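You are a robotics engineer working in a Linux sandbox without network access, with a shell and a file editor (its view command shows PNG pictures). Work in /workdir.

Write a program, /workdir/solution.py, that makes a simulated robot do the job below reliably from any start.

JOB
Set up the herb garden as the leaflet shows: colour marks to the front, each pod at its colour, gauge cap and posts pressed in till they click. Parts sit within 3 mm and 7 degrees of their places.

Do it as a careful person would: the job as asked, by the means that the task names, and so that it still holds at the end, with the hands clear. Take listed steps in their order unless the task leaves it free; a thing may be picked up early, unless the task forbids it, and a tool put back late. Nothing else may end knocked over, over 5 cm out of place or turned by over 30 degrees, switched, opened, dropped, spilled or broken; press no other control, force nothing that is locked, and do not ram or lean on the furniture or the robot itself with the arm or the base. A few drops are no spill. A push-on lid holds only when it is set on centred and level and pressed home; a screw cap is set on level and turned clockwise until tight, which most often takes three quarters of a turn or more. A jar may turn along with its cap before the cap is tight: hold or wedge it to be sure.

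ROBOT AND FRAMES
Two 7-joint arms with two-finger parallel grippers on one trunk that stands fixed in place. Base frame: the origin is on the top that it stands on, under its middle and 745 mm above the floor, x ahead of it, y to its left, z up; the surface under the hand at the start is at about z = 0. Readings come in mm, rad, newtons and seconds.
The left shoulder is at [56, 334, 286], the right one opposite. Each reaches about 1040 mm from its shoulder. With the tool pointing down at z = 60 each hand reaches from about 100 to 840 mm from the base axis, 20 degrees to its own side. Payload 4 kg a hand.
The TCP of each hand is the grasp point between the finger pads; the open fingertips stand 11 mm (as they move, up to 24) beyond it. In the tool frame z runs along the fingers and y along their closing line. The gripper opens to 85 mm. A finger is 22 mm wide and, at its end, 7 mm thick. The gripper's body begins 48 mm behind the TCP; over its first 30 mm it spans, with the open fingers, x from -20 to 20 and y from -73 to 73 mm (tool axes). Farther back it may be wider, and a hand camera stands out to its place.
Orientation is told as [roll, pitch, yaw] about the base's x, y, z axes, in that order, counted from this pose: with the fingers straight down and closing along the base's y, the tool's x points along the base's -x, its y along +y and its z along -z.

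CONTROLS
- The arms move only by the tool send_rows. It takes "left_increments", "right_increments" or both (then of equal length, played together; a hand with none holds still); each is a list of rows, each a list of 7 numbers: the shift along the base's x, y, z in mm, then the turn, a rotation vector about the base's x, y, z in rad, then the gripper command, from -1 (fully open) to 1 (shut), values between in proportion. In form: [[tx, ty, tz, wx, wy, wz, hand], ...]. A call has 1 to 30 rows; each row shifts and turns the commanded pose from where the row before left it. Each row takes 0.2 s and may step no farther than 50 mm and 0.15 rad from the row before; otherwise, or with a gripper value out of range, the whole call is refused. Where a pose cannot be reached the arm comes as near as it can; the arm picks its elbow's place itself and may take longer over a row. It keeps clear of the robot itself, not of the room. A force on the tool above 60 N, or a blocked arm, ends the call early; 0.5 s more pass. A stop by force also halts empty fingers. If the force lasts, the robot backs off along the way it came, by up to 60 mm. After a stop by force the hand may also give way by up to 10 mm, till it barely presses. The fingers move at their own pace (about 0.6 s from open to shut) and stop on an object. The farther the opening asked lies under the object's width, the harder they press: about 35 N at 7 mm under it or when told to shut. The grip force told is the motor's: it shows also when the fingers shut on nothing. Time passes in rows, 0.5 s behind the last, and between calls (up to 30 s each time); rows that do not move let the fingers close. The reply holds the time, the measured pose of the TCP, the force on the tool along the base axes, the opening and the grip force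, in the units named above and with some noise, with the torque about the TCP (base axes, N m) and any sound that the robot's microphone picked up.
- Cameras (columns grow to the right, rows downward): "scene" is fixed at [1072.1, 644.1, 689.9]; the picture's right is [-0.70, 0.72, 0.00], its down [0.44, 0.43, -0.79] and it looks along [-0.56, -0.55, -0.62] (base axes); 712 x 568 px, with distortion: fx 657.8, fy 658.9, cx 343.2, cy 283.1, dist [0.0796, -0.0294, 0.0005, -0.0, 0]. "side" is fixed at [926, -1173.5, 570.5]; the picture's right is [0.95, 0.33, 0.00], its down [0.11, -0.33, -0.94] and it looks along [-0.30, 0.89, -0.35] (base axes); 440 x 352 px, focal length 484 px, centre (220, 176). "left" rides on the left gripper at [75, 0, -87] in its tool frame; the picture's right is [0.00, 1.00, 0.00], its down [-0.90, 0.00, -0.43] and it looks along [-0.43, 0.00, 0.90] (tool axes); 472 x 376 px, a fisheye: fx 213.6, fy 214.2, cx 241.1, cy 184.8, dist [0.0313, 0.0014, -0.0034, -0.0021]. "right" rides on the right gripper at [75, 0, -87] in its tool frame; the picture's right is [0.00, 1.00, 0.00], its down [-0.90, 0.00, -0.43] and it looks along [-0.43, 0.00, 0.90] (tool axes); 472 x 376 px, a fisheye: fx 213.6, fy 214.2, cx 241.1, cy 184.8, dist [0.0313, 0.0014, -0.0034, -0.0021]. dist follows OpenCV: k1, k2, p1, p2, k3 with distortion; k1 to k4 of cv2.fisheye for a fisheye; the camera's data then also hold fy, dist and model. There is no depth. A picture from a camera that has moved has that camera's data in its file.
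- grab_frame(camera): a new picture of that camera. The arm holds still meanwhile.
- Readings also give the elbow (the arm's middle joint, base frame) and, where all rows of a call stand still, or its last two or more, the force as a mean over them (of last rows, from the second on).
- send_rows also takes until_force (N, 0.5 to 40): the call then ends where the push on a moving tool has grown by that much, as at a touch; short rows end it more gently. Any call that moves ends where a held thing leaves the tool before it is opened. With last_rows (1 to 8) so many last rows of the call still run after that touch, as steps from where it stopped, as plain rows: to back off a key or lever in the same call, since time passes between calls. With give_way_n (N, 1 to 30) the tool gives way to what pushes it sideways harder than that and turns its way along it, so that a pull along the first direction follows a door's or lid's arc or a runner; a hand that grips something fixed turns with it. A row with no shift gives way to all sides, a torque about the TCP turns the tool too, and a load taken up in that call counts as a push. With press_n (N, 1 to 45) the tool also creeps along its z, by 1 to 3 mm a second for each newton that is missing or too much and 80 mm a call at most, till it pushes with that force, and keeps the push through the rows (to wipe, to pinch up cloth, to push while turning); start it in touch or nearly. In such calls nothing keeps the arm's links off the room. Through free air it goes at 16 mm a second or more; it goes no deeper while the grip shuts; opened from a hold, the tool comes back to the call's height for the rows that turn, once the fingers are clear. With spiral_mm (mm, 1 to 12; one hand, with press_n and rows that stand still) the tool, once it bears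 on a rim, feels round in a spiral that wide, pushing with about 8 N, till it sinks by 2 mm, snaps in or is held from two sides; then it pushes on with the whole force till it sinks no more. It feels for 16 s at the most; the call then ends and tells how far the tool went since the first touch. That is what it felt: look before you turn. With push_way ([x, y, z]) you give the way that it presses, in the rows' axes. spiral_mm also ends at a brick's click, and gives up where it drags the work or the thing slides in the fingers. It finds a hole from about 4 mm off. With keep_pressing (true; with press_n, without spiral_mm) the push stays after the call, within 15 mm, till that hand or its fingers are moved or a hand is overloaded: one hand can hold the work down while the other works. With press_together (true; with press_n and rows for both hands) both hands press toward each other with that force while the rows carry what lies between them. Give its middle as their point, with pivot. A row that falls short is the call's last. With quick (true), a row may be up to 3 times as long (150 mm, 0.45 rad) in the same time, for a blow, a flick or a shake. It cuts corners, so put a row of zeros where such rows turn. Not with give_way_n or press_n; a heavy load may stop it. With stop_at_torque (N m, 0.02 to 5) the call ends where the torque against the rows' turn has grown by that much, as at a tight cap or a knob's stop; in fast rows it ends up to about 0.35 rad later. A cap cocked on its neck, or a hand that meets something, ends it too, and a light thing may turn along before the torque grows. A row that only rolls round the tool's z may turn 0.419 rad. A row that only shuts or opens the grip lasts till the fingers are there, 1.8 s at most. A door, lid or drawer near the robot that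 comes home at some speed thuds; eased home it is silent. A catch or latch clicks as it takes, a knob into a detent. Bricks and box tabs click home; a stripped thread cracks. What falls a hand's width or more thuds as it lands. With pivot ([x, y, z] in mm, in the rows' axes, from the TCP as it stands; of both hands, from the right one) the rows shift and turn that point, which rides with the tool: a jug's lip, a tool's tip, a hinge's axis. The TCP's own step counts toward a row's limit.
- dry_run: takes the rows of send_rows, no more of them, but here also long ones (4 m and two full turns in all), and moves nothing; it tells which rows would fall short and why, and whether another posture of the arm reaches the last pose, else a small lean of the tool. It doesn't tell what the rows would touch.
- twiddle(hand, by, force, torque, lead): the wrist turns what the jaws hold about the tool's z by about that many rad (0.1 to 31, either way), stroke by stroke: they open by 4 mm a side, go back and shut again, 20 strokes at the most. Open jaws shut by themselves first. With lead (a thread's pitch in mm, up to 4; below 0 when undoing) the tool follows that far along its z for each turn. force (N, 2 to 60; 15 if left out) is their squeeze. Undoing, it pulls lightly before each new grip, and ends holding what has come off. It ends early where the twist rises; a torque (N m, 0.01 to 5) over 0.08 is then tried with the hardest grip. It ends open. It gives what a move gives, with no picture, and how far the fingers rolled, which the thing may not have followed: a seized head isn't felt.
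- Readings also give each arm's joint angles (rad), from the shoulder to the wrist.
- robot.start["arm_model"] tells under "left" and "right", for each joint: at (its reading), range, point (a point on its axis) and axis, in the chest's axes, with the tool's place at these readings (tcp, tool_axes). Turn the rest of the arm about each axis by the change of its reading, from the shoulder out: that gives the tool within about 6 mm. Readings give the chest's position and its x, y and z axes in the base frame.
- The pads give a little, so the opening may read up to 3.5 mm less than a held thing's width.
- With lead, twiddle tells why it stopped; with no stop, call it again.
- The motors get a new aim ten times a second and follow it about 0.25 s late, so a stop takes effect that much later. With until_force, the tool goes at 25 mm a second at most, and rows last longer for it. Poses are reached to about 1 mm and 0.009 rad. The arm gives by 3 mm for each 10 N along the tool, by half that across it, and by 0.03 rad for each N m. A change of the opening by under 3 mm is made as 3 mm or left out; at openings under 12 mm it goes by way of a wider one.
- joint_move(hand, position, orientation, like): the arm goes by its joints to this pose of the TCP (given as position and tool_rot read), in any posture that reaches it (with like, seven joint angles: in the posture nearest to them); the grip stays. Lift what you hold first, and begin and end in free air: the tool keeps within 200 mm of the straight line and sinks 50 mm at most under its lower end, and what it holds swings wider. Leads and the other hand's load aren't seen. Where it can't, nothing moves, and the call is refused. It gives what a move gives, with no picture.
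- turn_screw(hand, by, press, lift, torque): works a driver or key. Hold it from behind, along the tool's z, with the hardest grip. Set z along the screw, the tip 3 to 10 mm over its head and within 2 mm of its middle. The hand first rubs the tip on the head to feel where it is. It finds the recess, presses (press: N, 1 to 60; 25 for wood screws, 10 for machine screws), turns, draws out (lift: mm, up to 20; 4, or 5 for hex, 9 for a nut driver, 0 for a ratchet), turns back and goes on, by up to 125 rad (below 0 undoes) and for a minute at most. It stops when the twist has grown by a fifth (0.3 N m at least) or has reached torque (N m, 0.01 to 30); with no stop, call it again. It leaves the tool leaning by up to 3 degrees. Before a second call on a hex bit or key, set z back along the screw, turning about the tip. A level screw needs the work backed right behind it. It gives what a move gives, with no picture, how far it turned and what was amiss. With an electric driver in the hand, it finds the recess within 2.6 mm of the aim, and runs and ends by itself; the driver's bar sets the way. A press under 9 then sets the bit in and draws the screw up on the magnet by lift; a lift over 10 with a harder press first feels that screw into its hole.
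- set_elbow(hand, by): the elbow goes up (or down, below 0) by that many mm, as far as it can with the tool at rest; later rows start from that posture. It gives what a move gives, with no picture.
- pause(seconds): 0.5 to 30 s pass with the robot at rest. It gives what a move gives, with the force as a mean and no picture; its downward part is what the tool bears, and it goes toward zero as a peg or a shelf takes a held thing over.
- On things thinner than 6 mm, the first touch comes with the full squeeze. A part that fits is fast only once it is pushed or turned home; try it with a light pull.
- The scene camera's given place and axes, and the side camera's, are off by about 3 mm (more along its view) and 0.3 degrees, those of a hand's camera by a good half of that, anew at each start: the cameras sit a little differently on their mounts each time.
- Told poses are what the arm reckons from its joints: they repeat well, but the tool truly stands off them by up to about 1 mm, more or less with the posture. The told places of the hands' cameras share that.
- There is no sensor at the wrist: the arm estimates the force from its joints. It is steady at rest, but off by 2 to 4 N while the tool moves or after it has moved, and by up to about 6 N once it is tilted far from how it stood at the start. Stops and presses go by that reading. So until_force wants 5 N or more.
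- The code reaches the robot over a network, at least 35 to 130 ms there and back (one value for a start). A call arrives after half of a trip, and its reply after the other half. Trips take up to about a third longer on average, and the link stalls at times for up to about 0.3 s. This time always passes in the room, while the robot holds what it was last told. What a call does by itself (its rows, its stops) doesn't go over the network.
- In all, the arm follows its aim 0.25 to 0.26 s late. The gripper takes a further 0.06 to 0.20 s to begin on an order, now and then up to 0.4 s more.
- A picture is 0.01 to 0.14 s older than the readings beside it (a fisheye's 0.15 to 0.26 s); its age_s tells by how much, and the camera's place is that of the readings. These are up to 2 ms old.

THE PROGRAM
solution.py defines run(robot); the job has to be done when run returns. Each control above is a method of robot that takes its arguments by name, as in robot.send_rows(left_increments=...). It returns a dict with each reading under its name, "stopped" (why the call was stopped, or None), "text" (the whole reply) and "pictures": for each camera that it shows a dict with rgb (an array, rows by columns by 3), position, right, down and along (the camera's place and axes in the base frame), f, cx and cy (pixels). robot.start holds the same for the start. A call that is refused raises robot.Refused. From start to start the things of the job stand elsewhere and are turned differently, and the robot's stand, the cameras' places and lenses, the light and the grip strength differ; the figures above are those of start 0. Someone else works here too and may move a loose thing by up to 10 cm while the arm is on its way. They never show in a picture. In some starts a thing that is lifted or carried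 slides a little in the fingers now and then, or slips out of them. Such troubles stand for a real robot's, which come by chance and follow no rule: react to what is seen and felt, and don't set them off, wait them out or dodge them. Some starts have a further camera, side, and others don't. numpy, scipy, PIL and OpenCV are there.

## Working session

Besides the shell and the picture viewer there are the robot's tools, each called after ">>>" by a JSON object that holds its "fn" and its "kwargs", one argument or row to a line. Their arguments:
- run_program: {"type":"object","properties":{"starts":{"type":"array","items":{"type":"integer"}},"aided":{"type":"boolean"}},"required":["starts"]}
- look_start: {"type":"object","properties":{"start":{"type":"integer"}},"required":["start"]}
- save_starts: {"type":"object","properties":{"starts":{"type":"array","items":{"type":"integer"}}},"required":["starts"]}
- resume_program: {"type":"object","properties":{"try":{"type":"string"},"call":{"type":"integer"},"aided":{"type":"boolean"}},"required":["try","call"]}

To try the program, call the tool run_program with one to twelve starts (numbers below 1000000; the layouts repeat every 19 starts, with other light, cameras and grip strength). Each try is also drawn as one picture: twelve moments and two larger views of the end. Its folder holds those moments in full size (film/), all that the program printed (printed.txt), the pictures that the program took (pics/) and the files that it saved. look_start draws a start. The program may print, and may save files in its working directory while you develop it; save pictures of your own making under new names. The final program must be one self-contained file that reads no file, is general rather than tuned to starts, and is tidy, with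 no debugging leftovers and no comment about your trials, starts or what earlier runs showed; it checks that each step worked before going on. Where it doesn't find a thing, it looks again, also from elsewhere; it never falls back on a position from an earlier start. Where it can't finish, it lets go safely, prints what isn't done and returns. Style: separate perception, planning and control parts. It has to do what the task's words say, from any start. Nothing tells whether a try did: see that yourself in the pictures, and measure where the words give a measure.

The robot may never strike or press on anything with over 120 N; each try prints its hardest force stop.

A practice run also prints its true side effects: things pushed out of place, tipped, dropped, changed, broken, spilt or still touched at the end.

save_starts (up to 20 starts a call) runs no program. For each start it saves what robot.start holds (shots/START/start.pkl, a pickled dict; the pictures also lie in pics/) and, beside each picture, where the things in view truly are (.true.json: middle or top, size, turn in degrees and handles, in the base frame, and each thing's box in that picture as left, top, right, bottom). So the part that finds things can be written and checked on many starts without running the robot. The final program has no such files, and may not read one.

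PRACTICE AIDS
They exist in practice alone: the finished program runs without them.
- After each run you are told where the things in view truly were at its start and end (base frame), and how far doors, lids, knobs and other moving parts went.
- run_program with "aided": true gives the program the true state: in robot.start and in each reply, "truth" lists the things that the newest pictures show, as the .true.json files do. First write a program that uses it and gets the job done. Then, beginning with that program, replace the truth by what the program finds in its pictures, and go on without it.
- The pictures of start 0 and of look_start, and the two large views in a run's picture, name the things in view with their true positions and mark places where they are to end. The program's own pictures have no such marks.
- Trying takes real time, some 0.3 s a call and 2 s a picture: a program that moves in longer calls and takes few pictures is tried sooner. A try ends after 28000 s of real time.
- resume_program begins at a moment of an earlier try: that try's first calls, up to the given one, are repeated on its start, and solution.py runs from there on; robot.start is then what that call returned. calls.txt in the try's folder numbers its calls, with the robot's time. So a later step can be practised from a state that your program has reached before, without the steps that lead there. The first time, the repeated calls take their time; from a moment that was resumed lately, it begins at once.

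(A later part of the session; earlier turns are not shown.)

View /workdir/tmp/a.png

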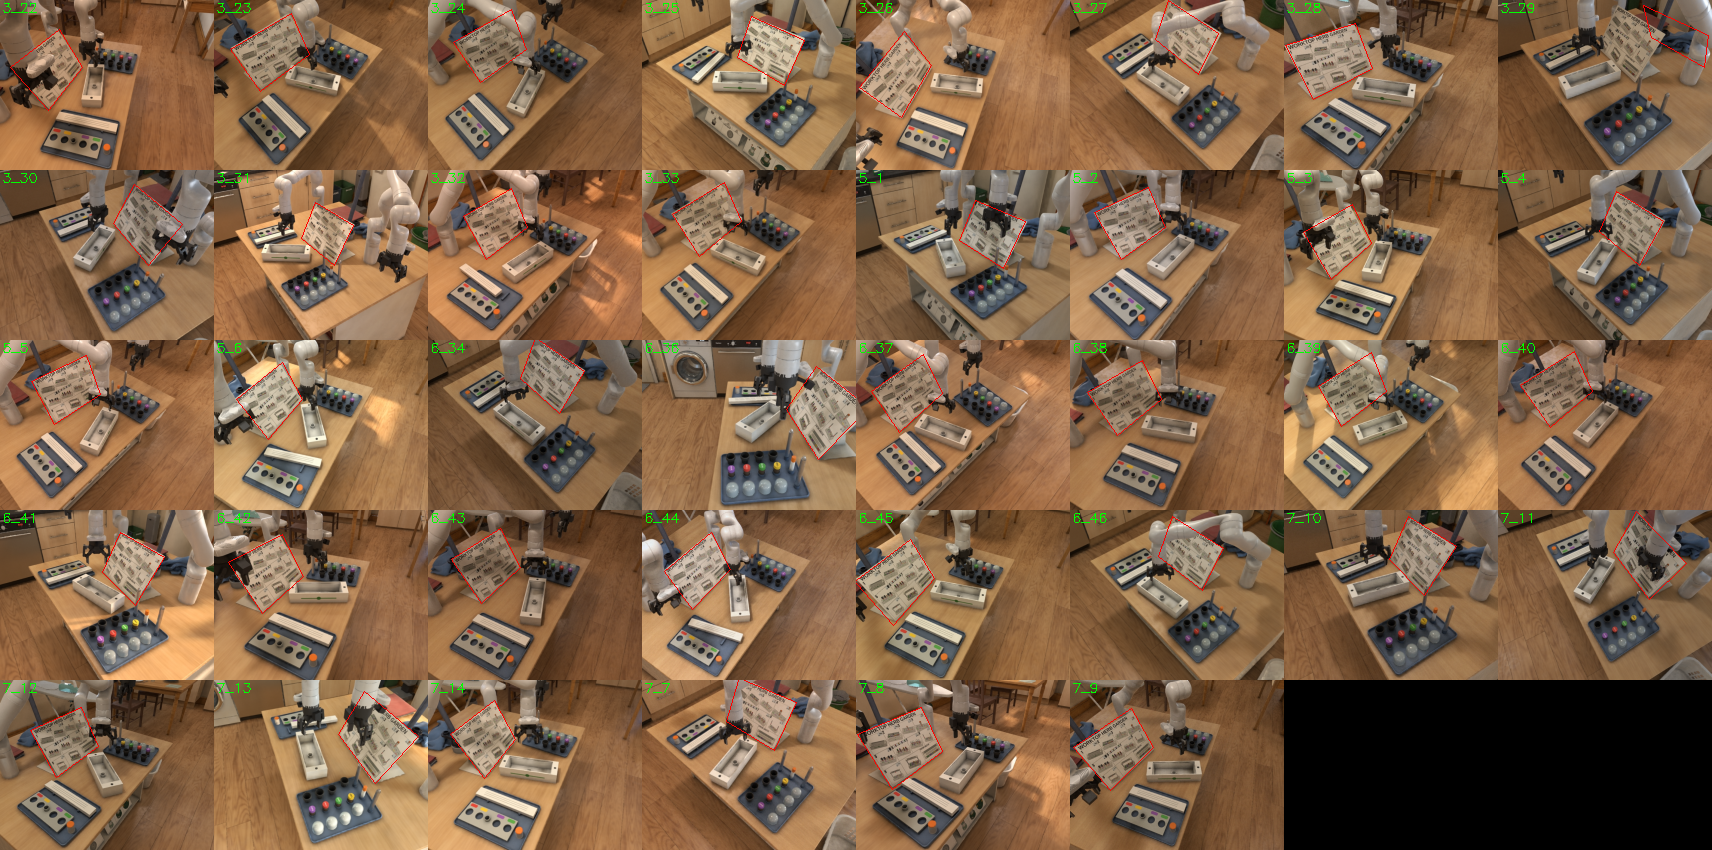

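```bash
cd /workdir && echo '{}' > dev/cfg.json && wc -l src/*.py && cat src/40_search.py
```

```text
   136 src/10_head.py
   163 src/20_models.py
   254 src/30_view.py
   222 src/40_search.py
   329 src/50_scene.py
   343 src/60_plan.py
   202 src/70_control.py
   550 src/80_job.py
  2199 total
# ---------------------------------------------------------------------------
# Perception: colours, and the search for things
# ---------------------------------------------------------------------------

# log(red / green) and log(blue / green), counted from those of the wooden top
HUES = {"green": (-0.75, -0.35), "red": (0.70, 0.19), "purple": (0.18, 0.80), "yellow": (-0.06, -0.69),
        "orange": (0.40, -0.58), "glossy orange": (0.27, -0.14), "blue": (-0.35, 0.50), "pale": (-0.23, 0.29),
        "grey": (-0.23, 0.29)}
POD_COLOURS = ("green", "purple", "yellow", "red")
WORK_AREA = ((-100.0, 900.0), (-860.0, 860.0))


def ramp(value, low, high):
    return np.clip((value - low) / (high - low), 0, 1)


def wood_colour(view, middle):
    """The colour of the wooden top in this camera, taken round a point on it."""
    spots = lattice(np.arange(-300, 300, 10), np.arange(-300, 300, 10), (0,)) + [*middle[:2], 0]
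    pixels = view.project(spots)
    colours = view.at(view.log_colours(), pixels[view.shows(pixels)])
    colours = colours[(colours[:, 1] - colours[:, 2] > 0.45) & (colours[:, 0] > 3.5)]
    return np.median(colours, axis=0) if len(colours) > 20 else np.float32([4.7, 0.29, -0.4])


def likeness(view, colour):
    """Per pixel, from 0 to 1: how much it looks like the named colour."""
    def compute():
        relative = view.log_colours() - view.wood
        light, hue = relative[..., 0], relative[..., 1:]
        if colour == "dark":
            return ramp(light, -0.7, -1.2) * ramp(hue[..., 1], 0.55, 0.4)
        if colour == "wood":
            return ramp(np.linalg.norm(hue, axis=2), 0.25, 0.15) * ramp(light, -1.0, -0.7)
        aim = np.array(HUES[colour])
        share = hue @ aim / (aim @ aim)
        aside = np.linalg.norm(hue - share[..., None] * aim, axis=2)
        if colour == "pale":
            return ramp(share, 0.35, 0.65) * ramp(share, 1.55, 1.3) * ramp(aside, 0.2, 0.1) * ramp(light, -0.6, -0.2)
        if colour == "blue":
            return ramp(share, 0.7, 0.85) * ramp(aside, 0.2, 0.1) * ramp(light, -1.6, -1.1)
        if colour == "grey":
            return ramp(share, 0.15, 0.4) * ramp(share, 1.6, 1.3) * ramp(aside, 0.2, 0.1) * ramp(light, -1.4, -1.0)
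        if colour == "glossy orange":
            return ramp(share, 0.4, 0.7) * ramp(aside, 0.2, 0.1) * ramp(light, -0.45, -0.25)
        plain = ramp(share, 0.3, 0.65) * ramp(aside, 0.3, 0.15) * ramp(light, -1.5, -1.0)
        return np.maximum(plain, likeness(view, "glossy orange")) if colour == "orange" else plain
    return view.cached(colour, lambda: compute().astype(np.float32))


def seen_colour(views, colour, points):
    """How far the views that show the points agree that they have the colour; NaN if none shows them."""
    total, seen = np.zeros(points.shape[:-1]), np.zeros(points.shape[:-1])
    least = np.ones(points.shape[:-1])
    for view in views:
        pixels = view.project(points)
        shown, value = view.shows(pixels), view.at(likeness(view, colour), pixels)
        total += value * shown
        seen += shown
        least = np.where(shown, np.minimum(least, value), least)
    return np.where(seen > 0, (total / np.maximum(seen, 1) + least) / 2, np.nan)


def colour_share(views, colour, points, others):
    """How much the points have the colour, over the views in which the other bodies leave them free; NaN if none do."""
    values = []
    for view in views:
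        pixels = view.project(points)
        shown = view.shows(pixels)
        for other in others:
            shown[shown] = ~other.hides(points[shown], view.eye)
        values += list(view.at(likeness(view, colour), pixels[shown]))
    return np.mean(values) if values else np.nan


def slab(length, width, z, x=0.0, y=0.0):
    return lattice(np.linspace(-length, length, int(length / 8) + 2) / 2 + x,
                   np.linspace(-width, width, int(width / 8) + 2) / 2 + y, (z,))


def rim(length, width, z):
    points = slab(length, width, z)
    return points[(np.abs(points[:, 0]) > length / 2 - 1) | (np.abs(points[:, 1]) > width / 2 - 1)]


def disc(radius, z):
    return np.vstack([circle(radius, z, count=10), circle(radius / 2, z, count=5)])


def leaflet_pattern():
    rows = [(z, z * np.tan(LEAFLET_LEAN)) for z in (15, 90, 165, 240)]
    pattern = [("pale", 0.25, slab(410, 0, z, 0, y)) for z, y in rows]
    pattern += [("pale", -0.15, lattice((-245, -230, 230, 245), (y,), (z,))) for z, y in rows]
    return pattern + [("pale", -0.4, slab(410, 0, 0, 0, -16)), ("pale", -0.3, slab(410, 0, 290, 0, 151))]


def pod_pattern(colour):
    return [(colour, 1, disc(10, 54)), (colour, -1, circle(24, 54, count=12))]


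# A pattern lists level sets of points of a standing thing that should (weight
# above 0) or should not (below 0) have a colour.
TANK_PATTERN = [("pale", 0.6, rim(316, 100, 70)), ("pale", 0.4, slab(316, 100, 30)), ("pale", -0.8, rim(354, 136, 70))]
DECK_PATTERN = ([("pale", 0.6, slab(250, 16, 8, 0, 34)), ("pale", -0.3, rim(285, 121, 8)),
                 ("pale", -0.4, np.vstack([disc(10, 8) + [x, 0, 0] for x in HOLE_XS]))]
                + [(colour, 0.6, np.vstack([slab(24, 6, 8, x, MARK_Y) for x in HOLE_XS])) for colour in POD_COLOURS])
LAMP_PATTERN = [("pale", 1, slab(310, 32, 20)), ("pale", -0.9, rim(350, 76, 20))]
FLOAT_PATTERN = [("orange", 0.5, disc(5, 90)), ("orange", 0.5, disc(5, 77)), ("orange", -1, circle(17, 90, count=12))]
CAP_PATTERN = [("orange", 1, disc(11, 45)), ("orange", -1, circle(26, 45, count=12))]
BASKET_PATTERN = [("dark", 0.6, disc(16, 43)), ("dark", 0.4, disc(10, 12)), ("dark", -0.7, circle(30, 43, count=12))]
DOME_PATTERN = [("pale", 0.6, disc(16, 32)), ("pale", 0.4, disc(16, 12)), ("pale", -0.7, circle(33, 28, count=12))]
POST_PATTERN = [("grey", 0.14, disc(4, z)) for z in (70, 100, 130, 160)] + [("blue", 0.44, circle(16, 0, count=12))]
BASKET_RIM_IN_DOME = circle(19.5, 13, count=16)


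def fallen_pattern(shape, bands, lean):
    """The pattern of a round part that rests at a lean. `bands` are its colours, each between two heights."""
    rest, steps, pattern = shape.resting(lean), np.arange(-108, 109, 6), []
    for colour, low, high in bands:
        inside = transform(rest, np.vstack([disc(shape.width / 4, z) for z in np.linspace(low, high, int(high - low) // 9 + 1)]))
        inside[:, 2] = inside[:, 2].mean()
        level = lattice(steps, steps, inside[:1, 2])
        outside = level[np.abs(shape.distance(transform(inverse(rest), level)) - 12) < 3]
        pattern += [(colour, 1 / len(bands), inside), (colour, -0.7 / len(bands), outside)]
    return pattern


def pattern_score(views, pattern, pose):
    scores = [seen_colour(views, colour, transform(pose, points)) for colour, _, points in pattern]
    return sum(weight * np.nansum(score) / max(np.isfinite(score).sum(), 1)
               for (_, weight, _), score in zip(pattern, scores))


def scan(views, pattern, floor, area=WORK_AREA, turning=False, count=6, cell=4.0):
    """The poses, standing at the height `floor`, where the pattern suits the pictures best."""
    xs, ys = np.arange(*area[0], cell), np.arange(*area[1], cell)
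    layers = []
    for colour, _, points in pattern:
        spots = lattice(xs, ys, (floor + points[0, 2],)).reshape(len(xs), len(ys), 3)
        layers.append(np.nan_to_num(seen_colour(views, colour, spots)).astype(np.float32))
    half = int(max(np.hypot(*points[:, :2].T).max() for _, _, points in pattern) / cell) + 1
    best, best_yaw = np.full(layers[0].shape, -np.inf), np.zeros(layers[0].shape)
    for yaw in np.radians(np.arange(0, 360, 4)) if turning else [0.0]:
        score = 0
        for layer, (_, weight, points) in zip(layers, pattern):
            kernel = np.zeros((2 * half + 1,) * 2, np.float32)
            index = np.rint(points @ turn(UP * yaw).T / cell).astype(int) + half
            np.add.at(kernel, (index[:, 0], index[:, 1]), weight / len(points))
            score = score + cv2.filter2D(layer, -1, kernel, borderType=cv2.BORDER_CONSTANT)
        best_yaw[score > best] = yaw
        best = np.maximum(best, score)
    best = best + 1e-3 * ndimage.gaussian_filter(best, 2)
    peaks = np.argwhere((best == ndimage.maximum_filter(best, int(36 / cell) | 1)) & (best > 0.1))
    peaks = peaks[np.argsort(-best[tuple(peaks.T)])[:count]]
    return [(best[i, j], level_pose(xs[i], ys[j], floor, best_yaw[i, j])) for i, j in peaks]


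def slide_to_edges(shape, pose, views, span, step, others=()):
    """Tries level shifts within `span`; gives the edge score on which the views agree best, and its pose."""
    steps = np.arange(-span, span + step / 2, step)
    offsets, scores = lattice(steps, steps, (0,)), []
    for view in views:
        per_mm = view.focal[0] / np.linalg.norm(view.eye - pose[:3, 3])
        outline = Outline(shape, pose, view, others, spacing=max(2.0, shape.radius * per_mm / 14))
        if outline.share > 0.3:
            scores.append(outline.score(offsets, 0.6 if step * per_mm < 2 else 1.3) / len(outline.points))
    if not scores:
        return np.nan, pose
    score = (2 * np.mean(scores, 0) + np.min(scores, 0)) / 3
    best = np.argmax(score - 1e-5 * np.linalg.norm(offsets, axis=1))
    return score[best], shifted(pose, offsets[best])


def edge_scan(shape, pose, views, area, others, count, tile=40.0):
    """Like `scan`, for a thing that shows by its outline more than by its colour."""
    results = [slide_to_edges(shape, shifted(pose, [x, y, 0]), views, tile / 2 + 1, 3, others)
               for x, y in lattice(*(np.arange(low + tile / 2, high, tile) for low, high in area))]
    return [pose for _, pose in best_of(results, count)]


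def best_of(results, count):
    return sorted((result for result in results if result[0] > 0.1), key=lambda result: -result[0])[:count]


def colour_spots(views, colour, area, top, count=3, cell=5.0):
    """The points, up to the height `top`, where the views agree best that they show the colour."""
    axes = [np.arange(*span, cell) for span in (*area, (0, top))]
    points = lattice(*axes)
    score = np.nan_to_num(seen_colour(views, colour, points)).reshape([len(axis) for axis in axes])
    score = ndimage.gaussian_filter(score, 1.2)
    peaks = np.flatnonzero((score == ndimage.maximum_filter(score, 9)) & (score > 0.05))
    return points[peaks[np.argsort(-score.flat[peaks])[:count]]]


def scan_for_fallen_deck(views, area, others):
    """Poses of a deck that lies face up at any height and slope, found from two of its marks."""
    spots, results = np.vstack([colour_spots(views, colour, area, 130) for colour in POD_COLOURS]), []
    for (first, last), (first_x, last_x) in product(permutations(spots, 2), combinations(HOLE_XS, 2)):
        if abs(np.linalg.norm(last - first) - (last_x - first_x)) < 12:
            along = unit(last - first)
            across = unit(np.cross(UP, along))
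            line = make_pose((first + last) / 2, np.c_[along, across, np.cross(along, across)])
            for roll in np.linspace(-1.5, 1.5, 21):
                pose = line @ turned([roll, 0, 0]) @ level_pose(-(first_x + last_x) / 2, -MARK_Y, -DECK_THICKNESS)
                if DECK.floor(pose) > -15:
                    results.append((pattern_score(views, DECK_PATTERN, pose), pose))
    results = [slide_to_edges(DECK, shifted(pose, UP * rise), views, 6, 2, others)
               for _, pose in best_of(results, 40) for rise in (-4, 4)]
    return [pose for _, pose in best_of(results, 4)]


def scan_for_fallen(shape, bands, views, masked, area, others, floor=TRAY_FLOOR / 2):
    """Poses of a round part that lies on its side or stands on its head."""
    poses = []
    for lean, headings in ((shape.lying, np.arange(0, 2 * np.pi, np.pi / 12)), (np.pi, [0.0])):
        for colour, place in scan(masked, fallen_pattern(shape, bands, lean), floor, area, lean < np.pi, 3):
            results = [slide_to_edges(shape, place @ turned(UP * heading) @ shape.resting(lean), views, 12, 2, others)
                       for heading in headings if colour > 0.3]
            poses += [pose for _, pose in best_of(results, 3)]
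    return poses
```

```bash
cd /workdir && cat src/50_scene.py
```

```text
# ---------------------------------------------------------------------------
# Perception: what is where
# ---------------------------------------------------------------------------

@dataclass
class Kind:
    """A sort of part: how it looks from above and from the side, at what heights it may stand, and how many there are."""
    shape: Shape
    pattern: list
    bands: tuple = ()
    floors: tuple = (TRAY_FLOOR,)
    count: int = 1


KINDS = {"deck": Kind(DECK, DECK_PATTERN, floors=(12.0, 2.0)),
         "lamp": Kind(LAMP, LAMP_PATTERN, floors=(18.0, 4.0)),
         **{colour + " pod": Kind(POD, pod_pattern(colour), ((colour, 47, 47),)) for colour in POD_COLOURS},
         "basket": Kind(BASKET, BASKET_PATTERN, (("dark", 6, 38),), count=4),
         "dome": Kind(DOME, DOME_PATTERN, (("grey", 8, 34),), count=4),
         "cap": Kind(CAP, CAP_PATTERN, (("grey", 6, 32), ("orange", 43, 43))),
         "float": Kind(FLOAT, FLOAT_PATTERN, (("grey", 6, 62), ("orange", 76, 88))),
         "post": Kind(POST, POST_PATTERN, (("grey", 26, 160),), count=2)}
MIN_COLOUR, MIN_EDGES, MIN_BELIEF = 0.4, 0.2, 0.14
PLAIN_EDGES = 0.44      # an outline as clear as this makes up for a doubtful colour
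FALLEN_EDGES = 0.31     # a fallen part may lie any way round, so that chance gives it better scores
FALLEN_ODDS = 0.85      # of two accounts of a part, the one in which it stands is preferred
MOUNT_FREEDOM = (2.0, 2.0, 2.0, 0.004, 0.004, 0.004)
FIXED_MOUNT_FREEDOM = (3.0, 3.0, 5.0, 0.005, 0.005, 0.005)


@dataclass
class Sighting:
    pose: np.ndarray
    colour: float
    edges: float

    @property
    def belief(self):
        both = self.colour * self.edges
        plausible = self.edges > (MIN_EDGES if self.colour > MIN_COLOUR else PLAIN_EDGES)
        return both if plausible and both > MIN_BELIEF else 0.0


def around(point, span):
    return tuple((centre - span, centre + span) for centre in point[:2])


class Scene:
    """The tank, the leaflet, the parts that are installed, and the loose parts as far as they are found."""

    def __init__(self):
        self.tank = self.leaflet = None
        self.loose, self.installed = [], []
        self.vanished = []      # posts are tall and hard to see: their places are kept clear till they are found again

    def bodies(self, *but):
        return [body for body in [self.tank, self.leaflet, *self.installed, *self.loose] if body and body not in but]

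    def missing(self):
        names = [body.name for body in self.loose + self.installed]
        return [name for name, kind in KINDS.items() if names.count(name) < kind.count]

    def install(self, part):
        self.loose.remove(part)
        self.installed.append(part)
        if part.shape is DECK:
            self.tank.shape = GARDEN

    def find_leaflet(self, views):
        for score, foot in scan(views, leaflet_pattern(), 0, turning=True, count=1, cell=6.0):
            if score > MIN_COLOUR:
                board = foot @ turned([np.pi / 2 - LEAFLET_LEAN, 0, 0]) @ level_pose(0, 152, 0)
                self.leaflet = Body("leaflet", LEAFLET, board)
        return self.leaflet is not None

    def find_tank(self, views, area=WORK_AREA):
        """Finds the tank; of its two ways round it keeps the one nearer to that known so far."""
        shape, results = self.tank.shape if self.tank else TANK, []
        for colour, pose in scan(views, TANK_PATTERN, 0, area, turning=True, count=3):
            if self.tank and pose[:3, 0] @ self.tank.pose[:3, 0] < 0:
                pose = pose @ level_pose(0, 0, 0, np.pi)
            pose = slide_to_edges(TANK, pose, views, 12, 3)[1]
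            fit = fit_shape(TANK, pose, views, (6, 6, 0.5, 0.002, 0.002, 0.04), reaches=(8, 5, 3, 2, 1.5))
            results.append((colour * fit.support, fit.pose))
        score, pose = max(results, key=lambda result: result[0], default=(0, None))
        if score > 0.1:
            self.tank = self.tank or Body("tank", shape, pose)
            self.tank.pose = pose
        return score > 0.1

    def calibrate(self, views):
        """Fits the tank and the mount of one hand's camera to pictures taken with the hand turned several ways."""
        fit = fit_shape(self.tank.shape, self.tank.pose, views, (6, 6, 0.3, 0.002, 0.002, 0.02), self.installed,
                        reaches=(6, 4, 3, 2, 1.5, 1.5), mount_freedom=MOUNT_FREEDOM)
        if fit.support < 0.5:
            return None
        self.tank.pose = fit.pose
        return inverse(views[0].told) @ views[0].pose

    def calibrate_fixed(self, view):
        """The mount of a fixed camera that makes it see the tank where the hands see it."""
        before = view.pose
        fit = fit_shape(self.tank.shape, self.tank.pose, [view], np.full(6, 1e-6), self.installed,
                        reaches=(6, 4, 3, 2, 1.5), mount_freedom=FIXED_MOUNT_FREEDOM)
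        if fit.support < 0.4 or fit.count < 60:
            view.pose = before
        return inverse(view.told) @ view.pose

    def find_front(self, views):
        """Turns the tank's frame so that the wall with the green stripe is its front.

        Gives the evidence of the front wall and of the back wall: above 0 for a stripe, below for none, 0 if unseen.
        """
        stripes = []
        for side in (-1, 1):
            wall = transform(self.tank.pose, lattice(np.arange(-80, 81, 4), (56 * side,), np.arange(20, 51, 1.5)))
            normal, seen = self.tank.pose[:3, 1] * side, []
            for view in views:
                sight, pixels = view.eye - wall.mean(0), view.project(wall)
                shown = view.shows(pixels)
                for body in self.bodies(self.tank):
                    shown[shown] = ~body.hides(wall[shown], view.eye)
                if unit(sight) @ normal > 0.2 and shown.mean() > 0.5 and view.focal[0] * (sight @ normal) / (sight @ sight) > 0.2:
                    red = view.at(view.log_colours(), pixels[shown])[:, 1]
                    seen.append(np.median(red) - np.percentile(red, 6))
            stripes.append(max(seen, default=np.nan))
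        evidence = np.nan_to_num(np.array(stripes) - 0.06)
        if evidence[1] > evidence[0]:
            self.tank.pose = self.tank.pose @ level_pose(0, 0, 0, np.pi)
        return evidence.max(), evidence.min()

    def guess_deck(self, views):
        """Where distant views seem to show the deck: a list of one point or none."""
        masked = [view.without(self.bodies()) for view in views]
        return [pose[:3, 3] for _, pose in scan(masked, DECK_PATTERN, 12, turning=True, count=1)]

    def guess_kit(self, views):
        """The same for the middle of the pods."""
        masked = [view.without(self.bodies()) for view in views]
        pods = np.array([pose[:3, 3] for colour in POD_COLOURS
                         for _, pose in scan(masked, pod_pattern(colour), TRAY_FLOOR, count=1)])
        groups = [pods[np.linalg.norm(pods - pod, axis=1) < 230] for pod in pods]
        return [group.mean(0) for group in sorted(groups, key=len)[-1:]]

    def search(self, views, area, anyhow=False):
        """Adds the missing parts that the views show within the area; with `anyhow`, fallen ones too."""
        for name in self.missing():
            kind, others = KINDS[name], self.bodies()
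            masked = [view.without([body for body in others if not body.shape.round]) for view in views]
            if kind.shape is POST:
                poses = edge_scan(POST, level_pose(0, 0, TRAY_FLOOR), views, area, others, 12)
            else:
                poses = [pose for floor in kind.floors for colour, pose in
                         scan(masked, kind.pattern, floor, area, not kind.shape.round, 2 * kind.count + 2) if colour > MIN_COLOUR]
            found = [self.examine(kind, pose, views, masked, others) for pose in poses]
            if anyhow and kind.shape is DECK:
                poses = scan_for_fallen_deck(views, area, others)
                found += [self.examine(kind, pose, views, views, others) for pose in poses]
            if anyhow and kind.shape.round:
                poses = scan_for_fallen(kind.shape, kind.bands, views, [view.without(others) for view in views], area, others)
                found += [self.examine(kind, pose, views, masked, others) for pose in poses]
            self.accept(name, found, views)

    def search_garden(self, views):
        """Adds the missing small parts that stand or lie on top of the garden."""
        for name in [name for name in self.missing() if KINDS[name].shape.round]:
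            kind, others, area = KINDS[name], self.bodies(), around(self.tank.middle, 170)
            masked = [view.without([body for body in others if body.shape.round]) for view in views]
            poses = [pose for colour, pose in scan(masked, kind.pattern, TANK_HEIGHT, area) if colour > MIN_COLOUR]
            poses += scan_for_fallen(kind.shape, kind.bands, views, masked, area, others, TANK_HEIGHT)
            self.accept(name, [self.examine(kind, pose, views, masked, others) for pose in poses
                               if self.tank.distance(transform(pose, kind.shape.middle) * [1, 1, 0]) < 1], views)

    def accept(self, name, sightings, views):
        for sighting in sorted(sightings, key=lambda sighting: -sighting.belief):
            body = Body(name, KINDS[name].shape, sighting.pose)
            if sighting.belief > 0 and name in self.missing() and not self.collides(body) and self.close_views(body, views):
                self.loose.append(body)
        self.vanished = [body for body in self.vanished if body.name in self.missing()]

    def forget(self, part):
        self.loose.remove(part)
        self.vanished += [part] * (part.shape is POST)

    def close_views(self, part, views):
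        """The views that show most of the part from near by, if there are two or more."""
        showing = [view for view in views if np.linalg.norm(view.eye - part.middle) < 2.2 * view.focal[0]
                   and Outline(part.shape, part.pose, view, self.bodies(part)).share > 0.6]
        return showing if len(showing) >= 2 else []

    @staticmethod
    def examine(kind, pose, views, masked, others):
        """Fits a kind of part near a pose; tells how far the views bear it out."""
        shape, pattern, lean = kind.shape, kind.pattern, 0.0
        freedom, reaches, frame = (5, 5, 6, 0.05, 0.05, 0.04), (6, 4, 3, 2, 1.5), None
        if shape.round:
            foot = circle(shape.width / 2 + 12, 0, *transform(pose, shape.middle)[:2])
            on_wood = np.nansum(seen_colour(views, "wood", foot)) > 0.6 * len(foot)
            floor = shape.floor(pose) if shape.floor(pose) > RAISED else 0 if on_wood else TRAY_FLOOR
            lean, place = shape.nearest_rest(pose, floor)
            pose, freedom, reaches = place @ shape.resting(lean), (3, 3, 0.4, 0.01, 0.01, 1e-6), (3, 2, 1.5)
        pose = slide_to_edges(shape, pose, views, 12, 2, others)[1]
        if lean == shape.lying:
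            freedom, reaches, frame = (3, 3, 2.5, 0.03, 0.03, 0.15), (4, 3, 2, 1.5), make_pose(transform(pose, shape.middle))
        pose = fit_shape(shape, pose, views, freedom, others, frame, reaches).pose
        edges = slide_to_edges(shape, pose, views, 1, 1, others)[0]
        if not lean:
            return Sighting(pose, pattern_score(masked, pattern, pose), edges)
        place = shape.nearest_rest(pose, place[2, 3])[1]
        colour = pattern_score(masked, fallen_pattern(shape, kind.bands, lean), place)
        return Sighting(pose, FALLEN_ODDS * colour * (edges > FALLEN_EDGES), edges)

    def collides(self, body):
        """Whether the body would be inside another; the deck may reach into the open tank."""
        core = transform(body.pose, (body.shape.vertices[::6] + body.shape.middle) / 2)
        return any(min(other.distance(core).min(), other.distance(body.middle)) < 0 for other in self.bodies(body)
                   if not (body.shape is DECK and other is self.tank))

    def free_places(self, views, part, count=6):
        """Places on the bare top, near the tank but not beyond it, with room to set a part down."""
        middle = self.tank.pose[:3, 3] * [1, 1, 0]
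        spots = middle + lattice(np.arange(-240, 241, 30), np.arange(-240, 241, 30), (0,))
        room = np.min([body.distance(spots + UP * 20) for body in self.bodies(part)], axis=0)
        bare = np.nan_to_num(seen_colour(views, "wood", spots[:, None] + disc(36, 0))).mean(1) > 0.75
        usable = bare & (room > 45) & (np.linalg.norm(spots, axis=1) < np.linalg.norm(middle) + 70)
        merit = np.minimum(room, 90) - 0.1 * np.linalg.norm(spots - part.middle, axis=1)
        chosen = []
        for spot in spots[usable][np.argsort(-merit[usable])]:
            if all(np.linalg.norm(spot - other) > 70 for other in chosen):
                chosen.append(spot)
        return [make_pose(spot) for spot in chosen[:count]]

    def mark_colours(self, deck, views):
        """The colours of the deck's marks, in the order of its holes."""
        seen = np.array([[np.nanmean(seen_colour(views, colour, transform(deck.pose, slab(24, 6, 8, x, MARK_Y))))
                          for colour in POD_COLOURS] for x in HOLE_XS])
        order = max(permutations(range(4)), key=lambda order: np.nan_to_num(seen[range(4), order]).sum())
        return [POD_COLOURS[index] for index in order]

    def refine(self, part, views):
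        """Fits a loose part to close views; tells whether it is still about where it was."""
        kind, others = KINDS[part.name], self.bodies(part)
        sighting = self.examine(kind, part.pose, views, views, others)
        there = sighting.belief > 0 or sighting.edges > PLAIN_EDGES
        if there:
            part.pose = sighting.pose
        return there

    def confirm(self, views):
        """Fits the loose parts that the views show well, and forgets those that are no longer there."""
        for part in [part for part in self.loose if part.parent is None]:
            showing = self.close_views(part, views)
            if showing and not self.refine(part, showing):
                self.forget(part)

    def track_garden(self, views, x=0.0):
        """Fits the tank, with the deck if that is in, to views of the place `x` along it; tells whether it is there."""
        shape, pose = self.tank.shape, levelled(self.tank.pose, 0)
        others = [body for body in self.bodies(self.tank) if body not in self.installed or body.shape is not DECK]
        pushed = slide_to_edges(shape, pose, views, 16, 2, others)[1]
        pushed = fit_shape(shape, pushed, views, (4, 4, 0.3, 0.001, 0.001, 0.04), others, reaches=(8, 6, 4, 3)).pose
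        fits = [fit_shape(shape, start, views, (2, 2, 0.5, 0.002, 0.002, 0.01), others,
                          start @ level_pose(x, 0, TANK_HEIGHT), reaches=(5, 3, 2, 1.5, 1.5))
                for start in (pose, levelled(pushed, 0))]
        fit = fits[int(fits[1].support > fits[0].support + 0.03)]
        if fit.support < 0.45 or fit.weakest < 0.35:
            return False
        self.tank.pose = fit.pose
        return True

    @staticmethod
    def track_held(part, views, tool):
        """Fits a part in the jaws to the hand's view and to others.

        It has stayed, sunk straight down, or slid and turned between the pads; the simpler account is preferred.
        """
        shape, across = DOME_SHELL if part.shape is DOME else part.shape, unit(np.cross(tool[:3, 1], UP))
        pads = make_pose(transform(tool, UP * 14), np.c_[across, tool[:3, 1], np.cross(across, tool[:3, 1])])

        def fitted(pose, seen_in, sideways, downward, tilt):
            freedom = (sideways, 1.0, downward, 0.003, tilt, 1e-6 if shape.round else 0.02)
            return fit_shape(shape, pose, seen_in, freedom, (), pads, (2.5, 1.5, 1.5))

        def judged(pose, oddness):
            fits = [fitted(pose, views[:1], 0.4, 0.5, 0.006)]
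            fits += [fit_shape(shape, fits[0].pose, [view], (1, 1, 1, 1e-6, 1e-6, 1e-6), reaches=(1.5, 1.5))
                     for view in views[1:]]
            return np.mean([(fit.support + fit.weakest) / 2 for fit in fits if fit.count > 12] or [0]) - oddness, fits[0].pose

        accounts = [judged(part.pose, 0)]
        accounts += [judged(fitted(shifted(part.pose, -UP * drop), views, 0.2, 2, 0.004).pose, 0.12)
                     for drop in (-5, 3, 6, 9, 12, 15, 18)]
        slides, trials = lattice(np.arange(-9, 10), (0,), np.arange(-9, 19)) @ tool[:3, :3].T, []
        for tilt in np.linspace(-1, 1, 15) * min(0.3, 28 / shape.radius):
            pose = pads @ turned([0, tilt, 0]) @ inverse(pads) @ accounts[0][1]
            outlines = [Outline(shape, pose, view, spacing=2) for view in views]
            scores = np.mean([outline.score(slides, 0.6) / max(len(outline.points), 20) for outline in outlines], 0)
            scores -= 0.002 * np.linalg.norm(slides, axis=1) + 0.2 * abs(tilt)
            trials.append((scores.max(), shifted(pose, slides[np.argmax(scores)])))
        accounts += [judged(fitted(pose, views, 1.5, 1.5, 0.015).pose, 0.22)
                     for _, pose in sorted(trials, key=lambda trial: -trial[0])[:4]]
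        score, pose = max(accounts, key=lambda account: account[0])
        if score > 0.2:
            part.pose = pose
        return score

    def seated(self, part, views):
        """Whether the views show a part at its place in the garden, by its outline and by its colour."""
        others = [body for body in self.bodies(part) if body.shape is not DECK
                  and (body.shape is GARDEN or part.distance(body.middle + UP * body.shape.height * 0.45) > 0)]
        top = transform(part.pose, UP * part.shape.height)
        freedom = (0.4, 0.4, 3, 0.02, 0.02, 1e-6 if part.shape.round else 0.003)
        others = [] if part.shape is DECK else others
        pose = fit_shape(part.shape, part.pose, views, freedom, others, make_pose(top), reaches=(5, 3, 2, 1.5)).pose
        edges = [slide_to_edges(part.shape, pose, [view], 1, 1, others)[0] for view in views]
        edges = np.mean([score for score in edges if np.isfinite(score)] or [0])
        if edges < MIN_EDGES or lean_of(pose) > 0.06 or abs(transform(pose, UP * part.shape.height) - top)[2] > 6:
            return False
        if part.shape is DOME:
            return colour_share(views, "dark", transform(part.pose, BASKET_RIM_IN_DOME), others) < 0.04
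        if any(part.shape is shape for shape in (POD, CAP, FLOAT, BASKET)):
            colour, _, points = KINDS[part.name].pattern[0]
            return colour_share(views, colour, transform(part.pose, points), others) > 0.65
        return True

    def uncovered(self, part):
        """Whether no small part has been put in or over this one."""
        return not any(other.shape.round and np.linalg.norm((other.middle - part.middle)[:2]) < 10
                       for other in self.installed[self.installed.index(part) + 1:])
```

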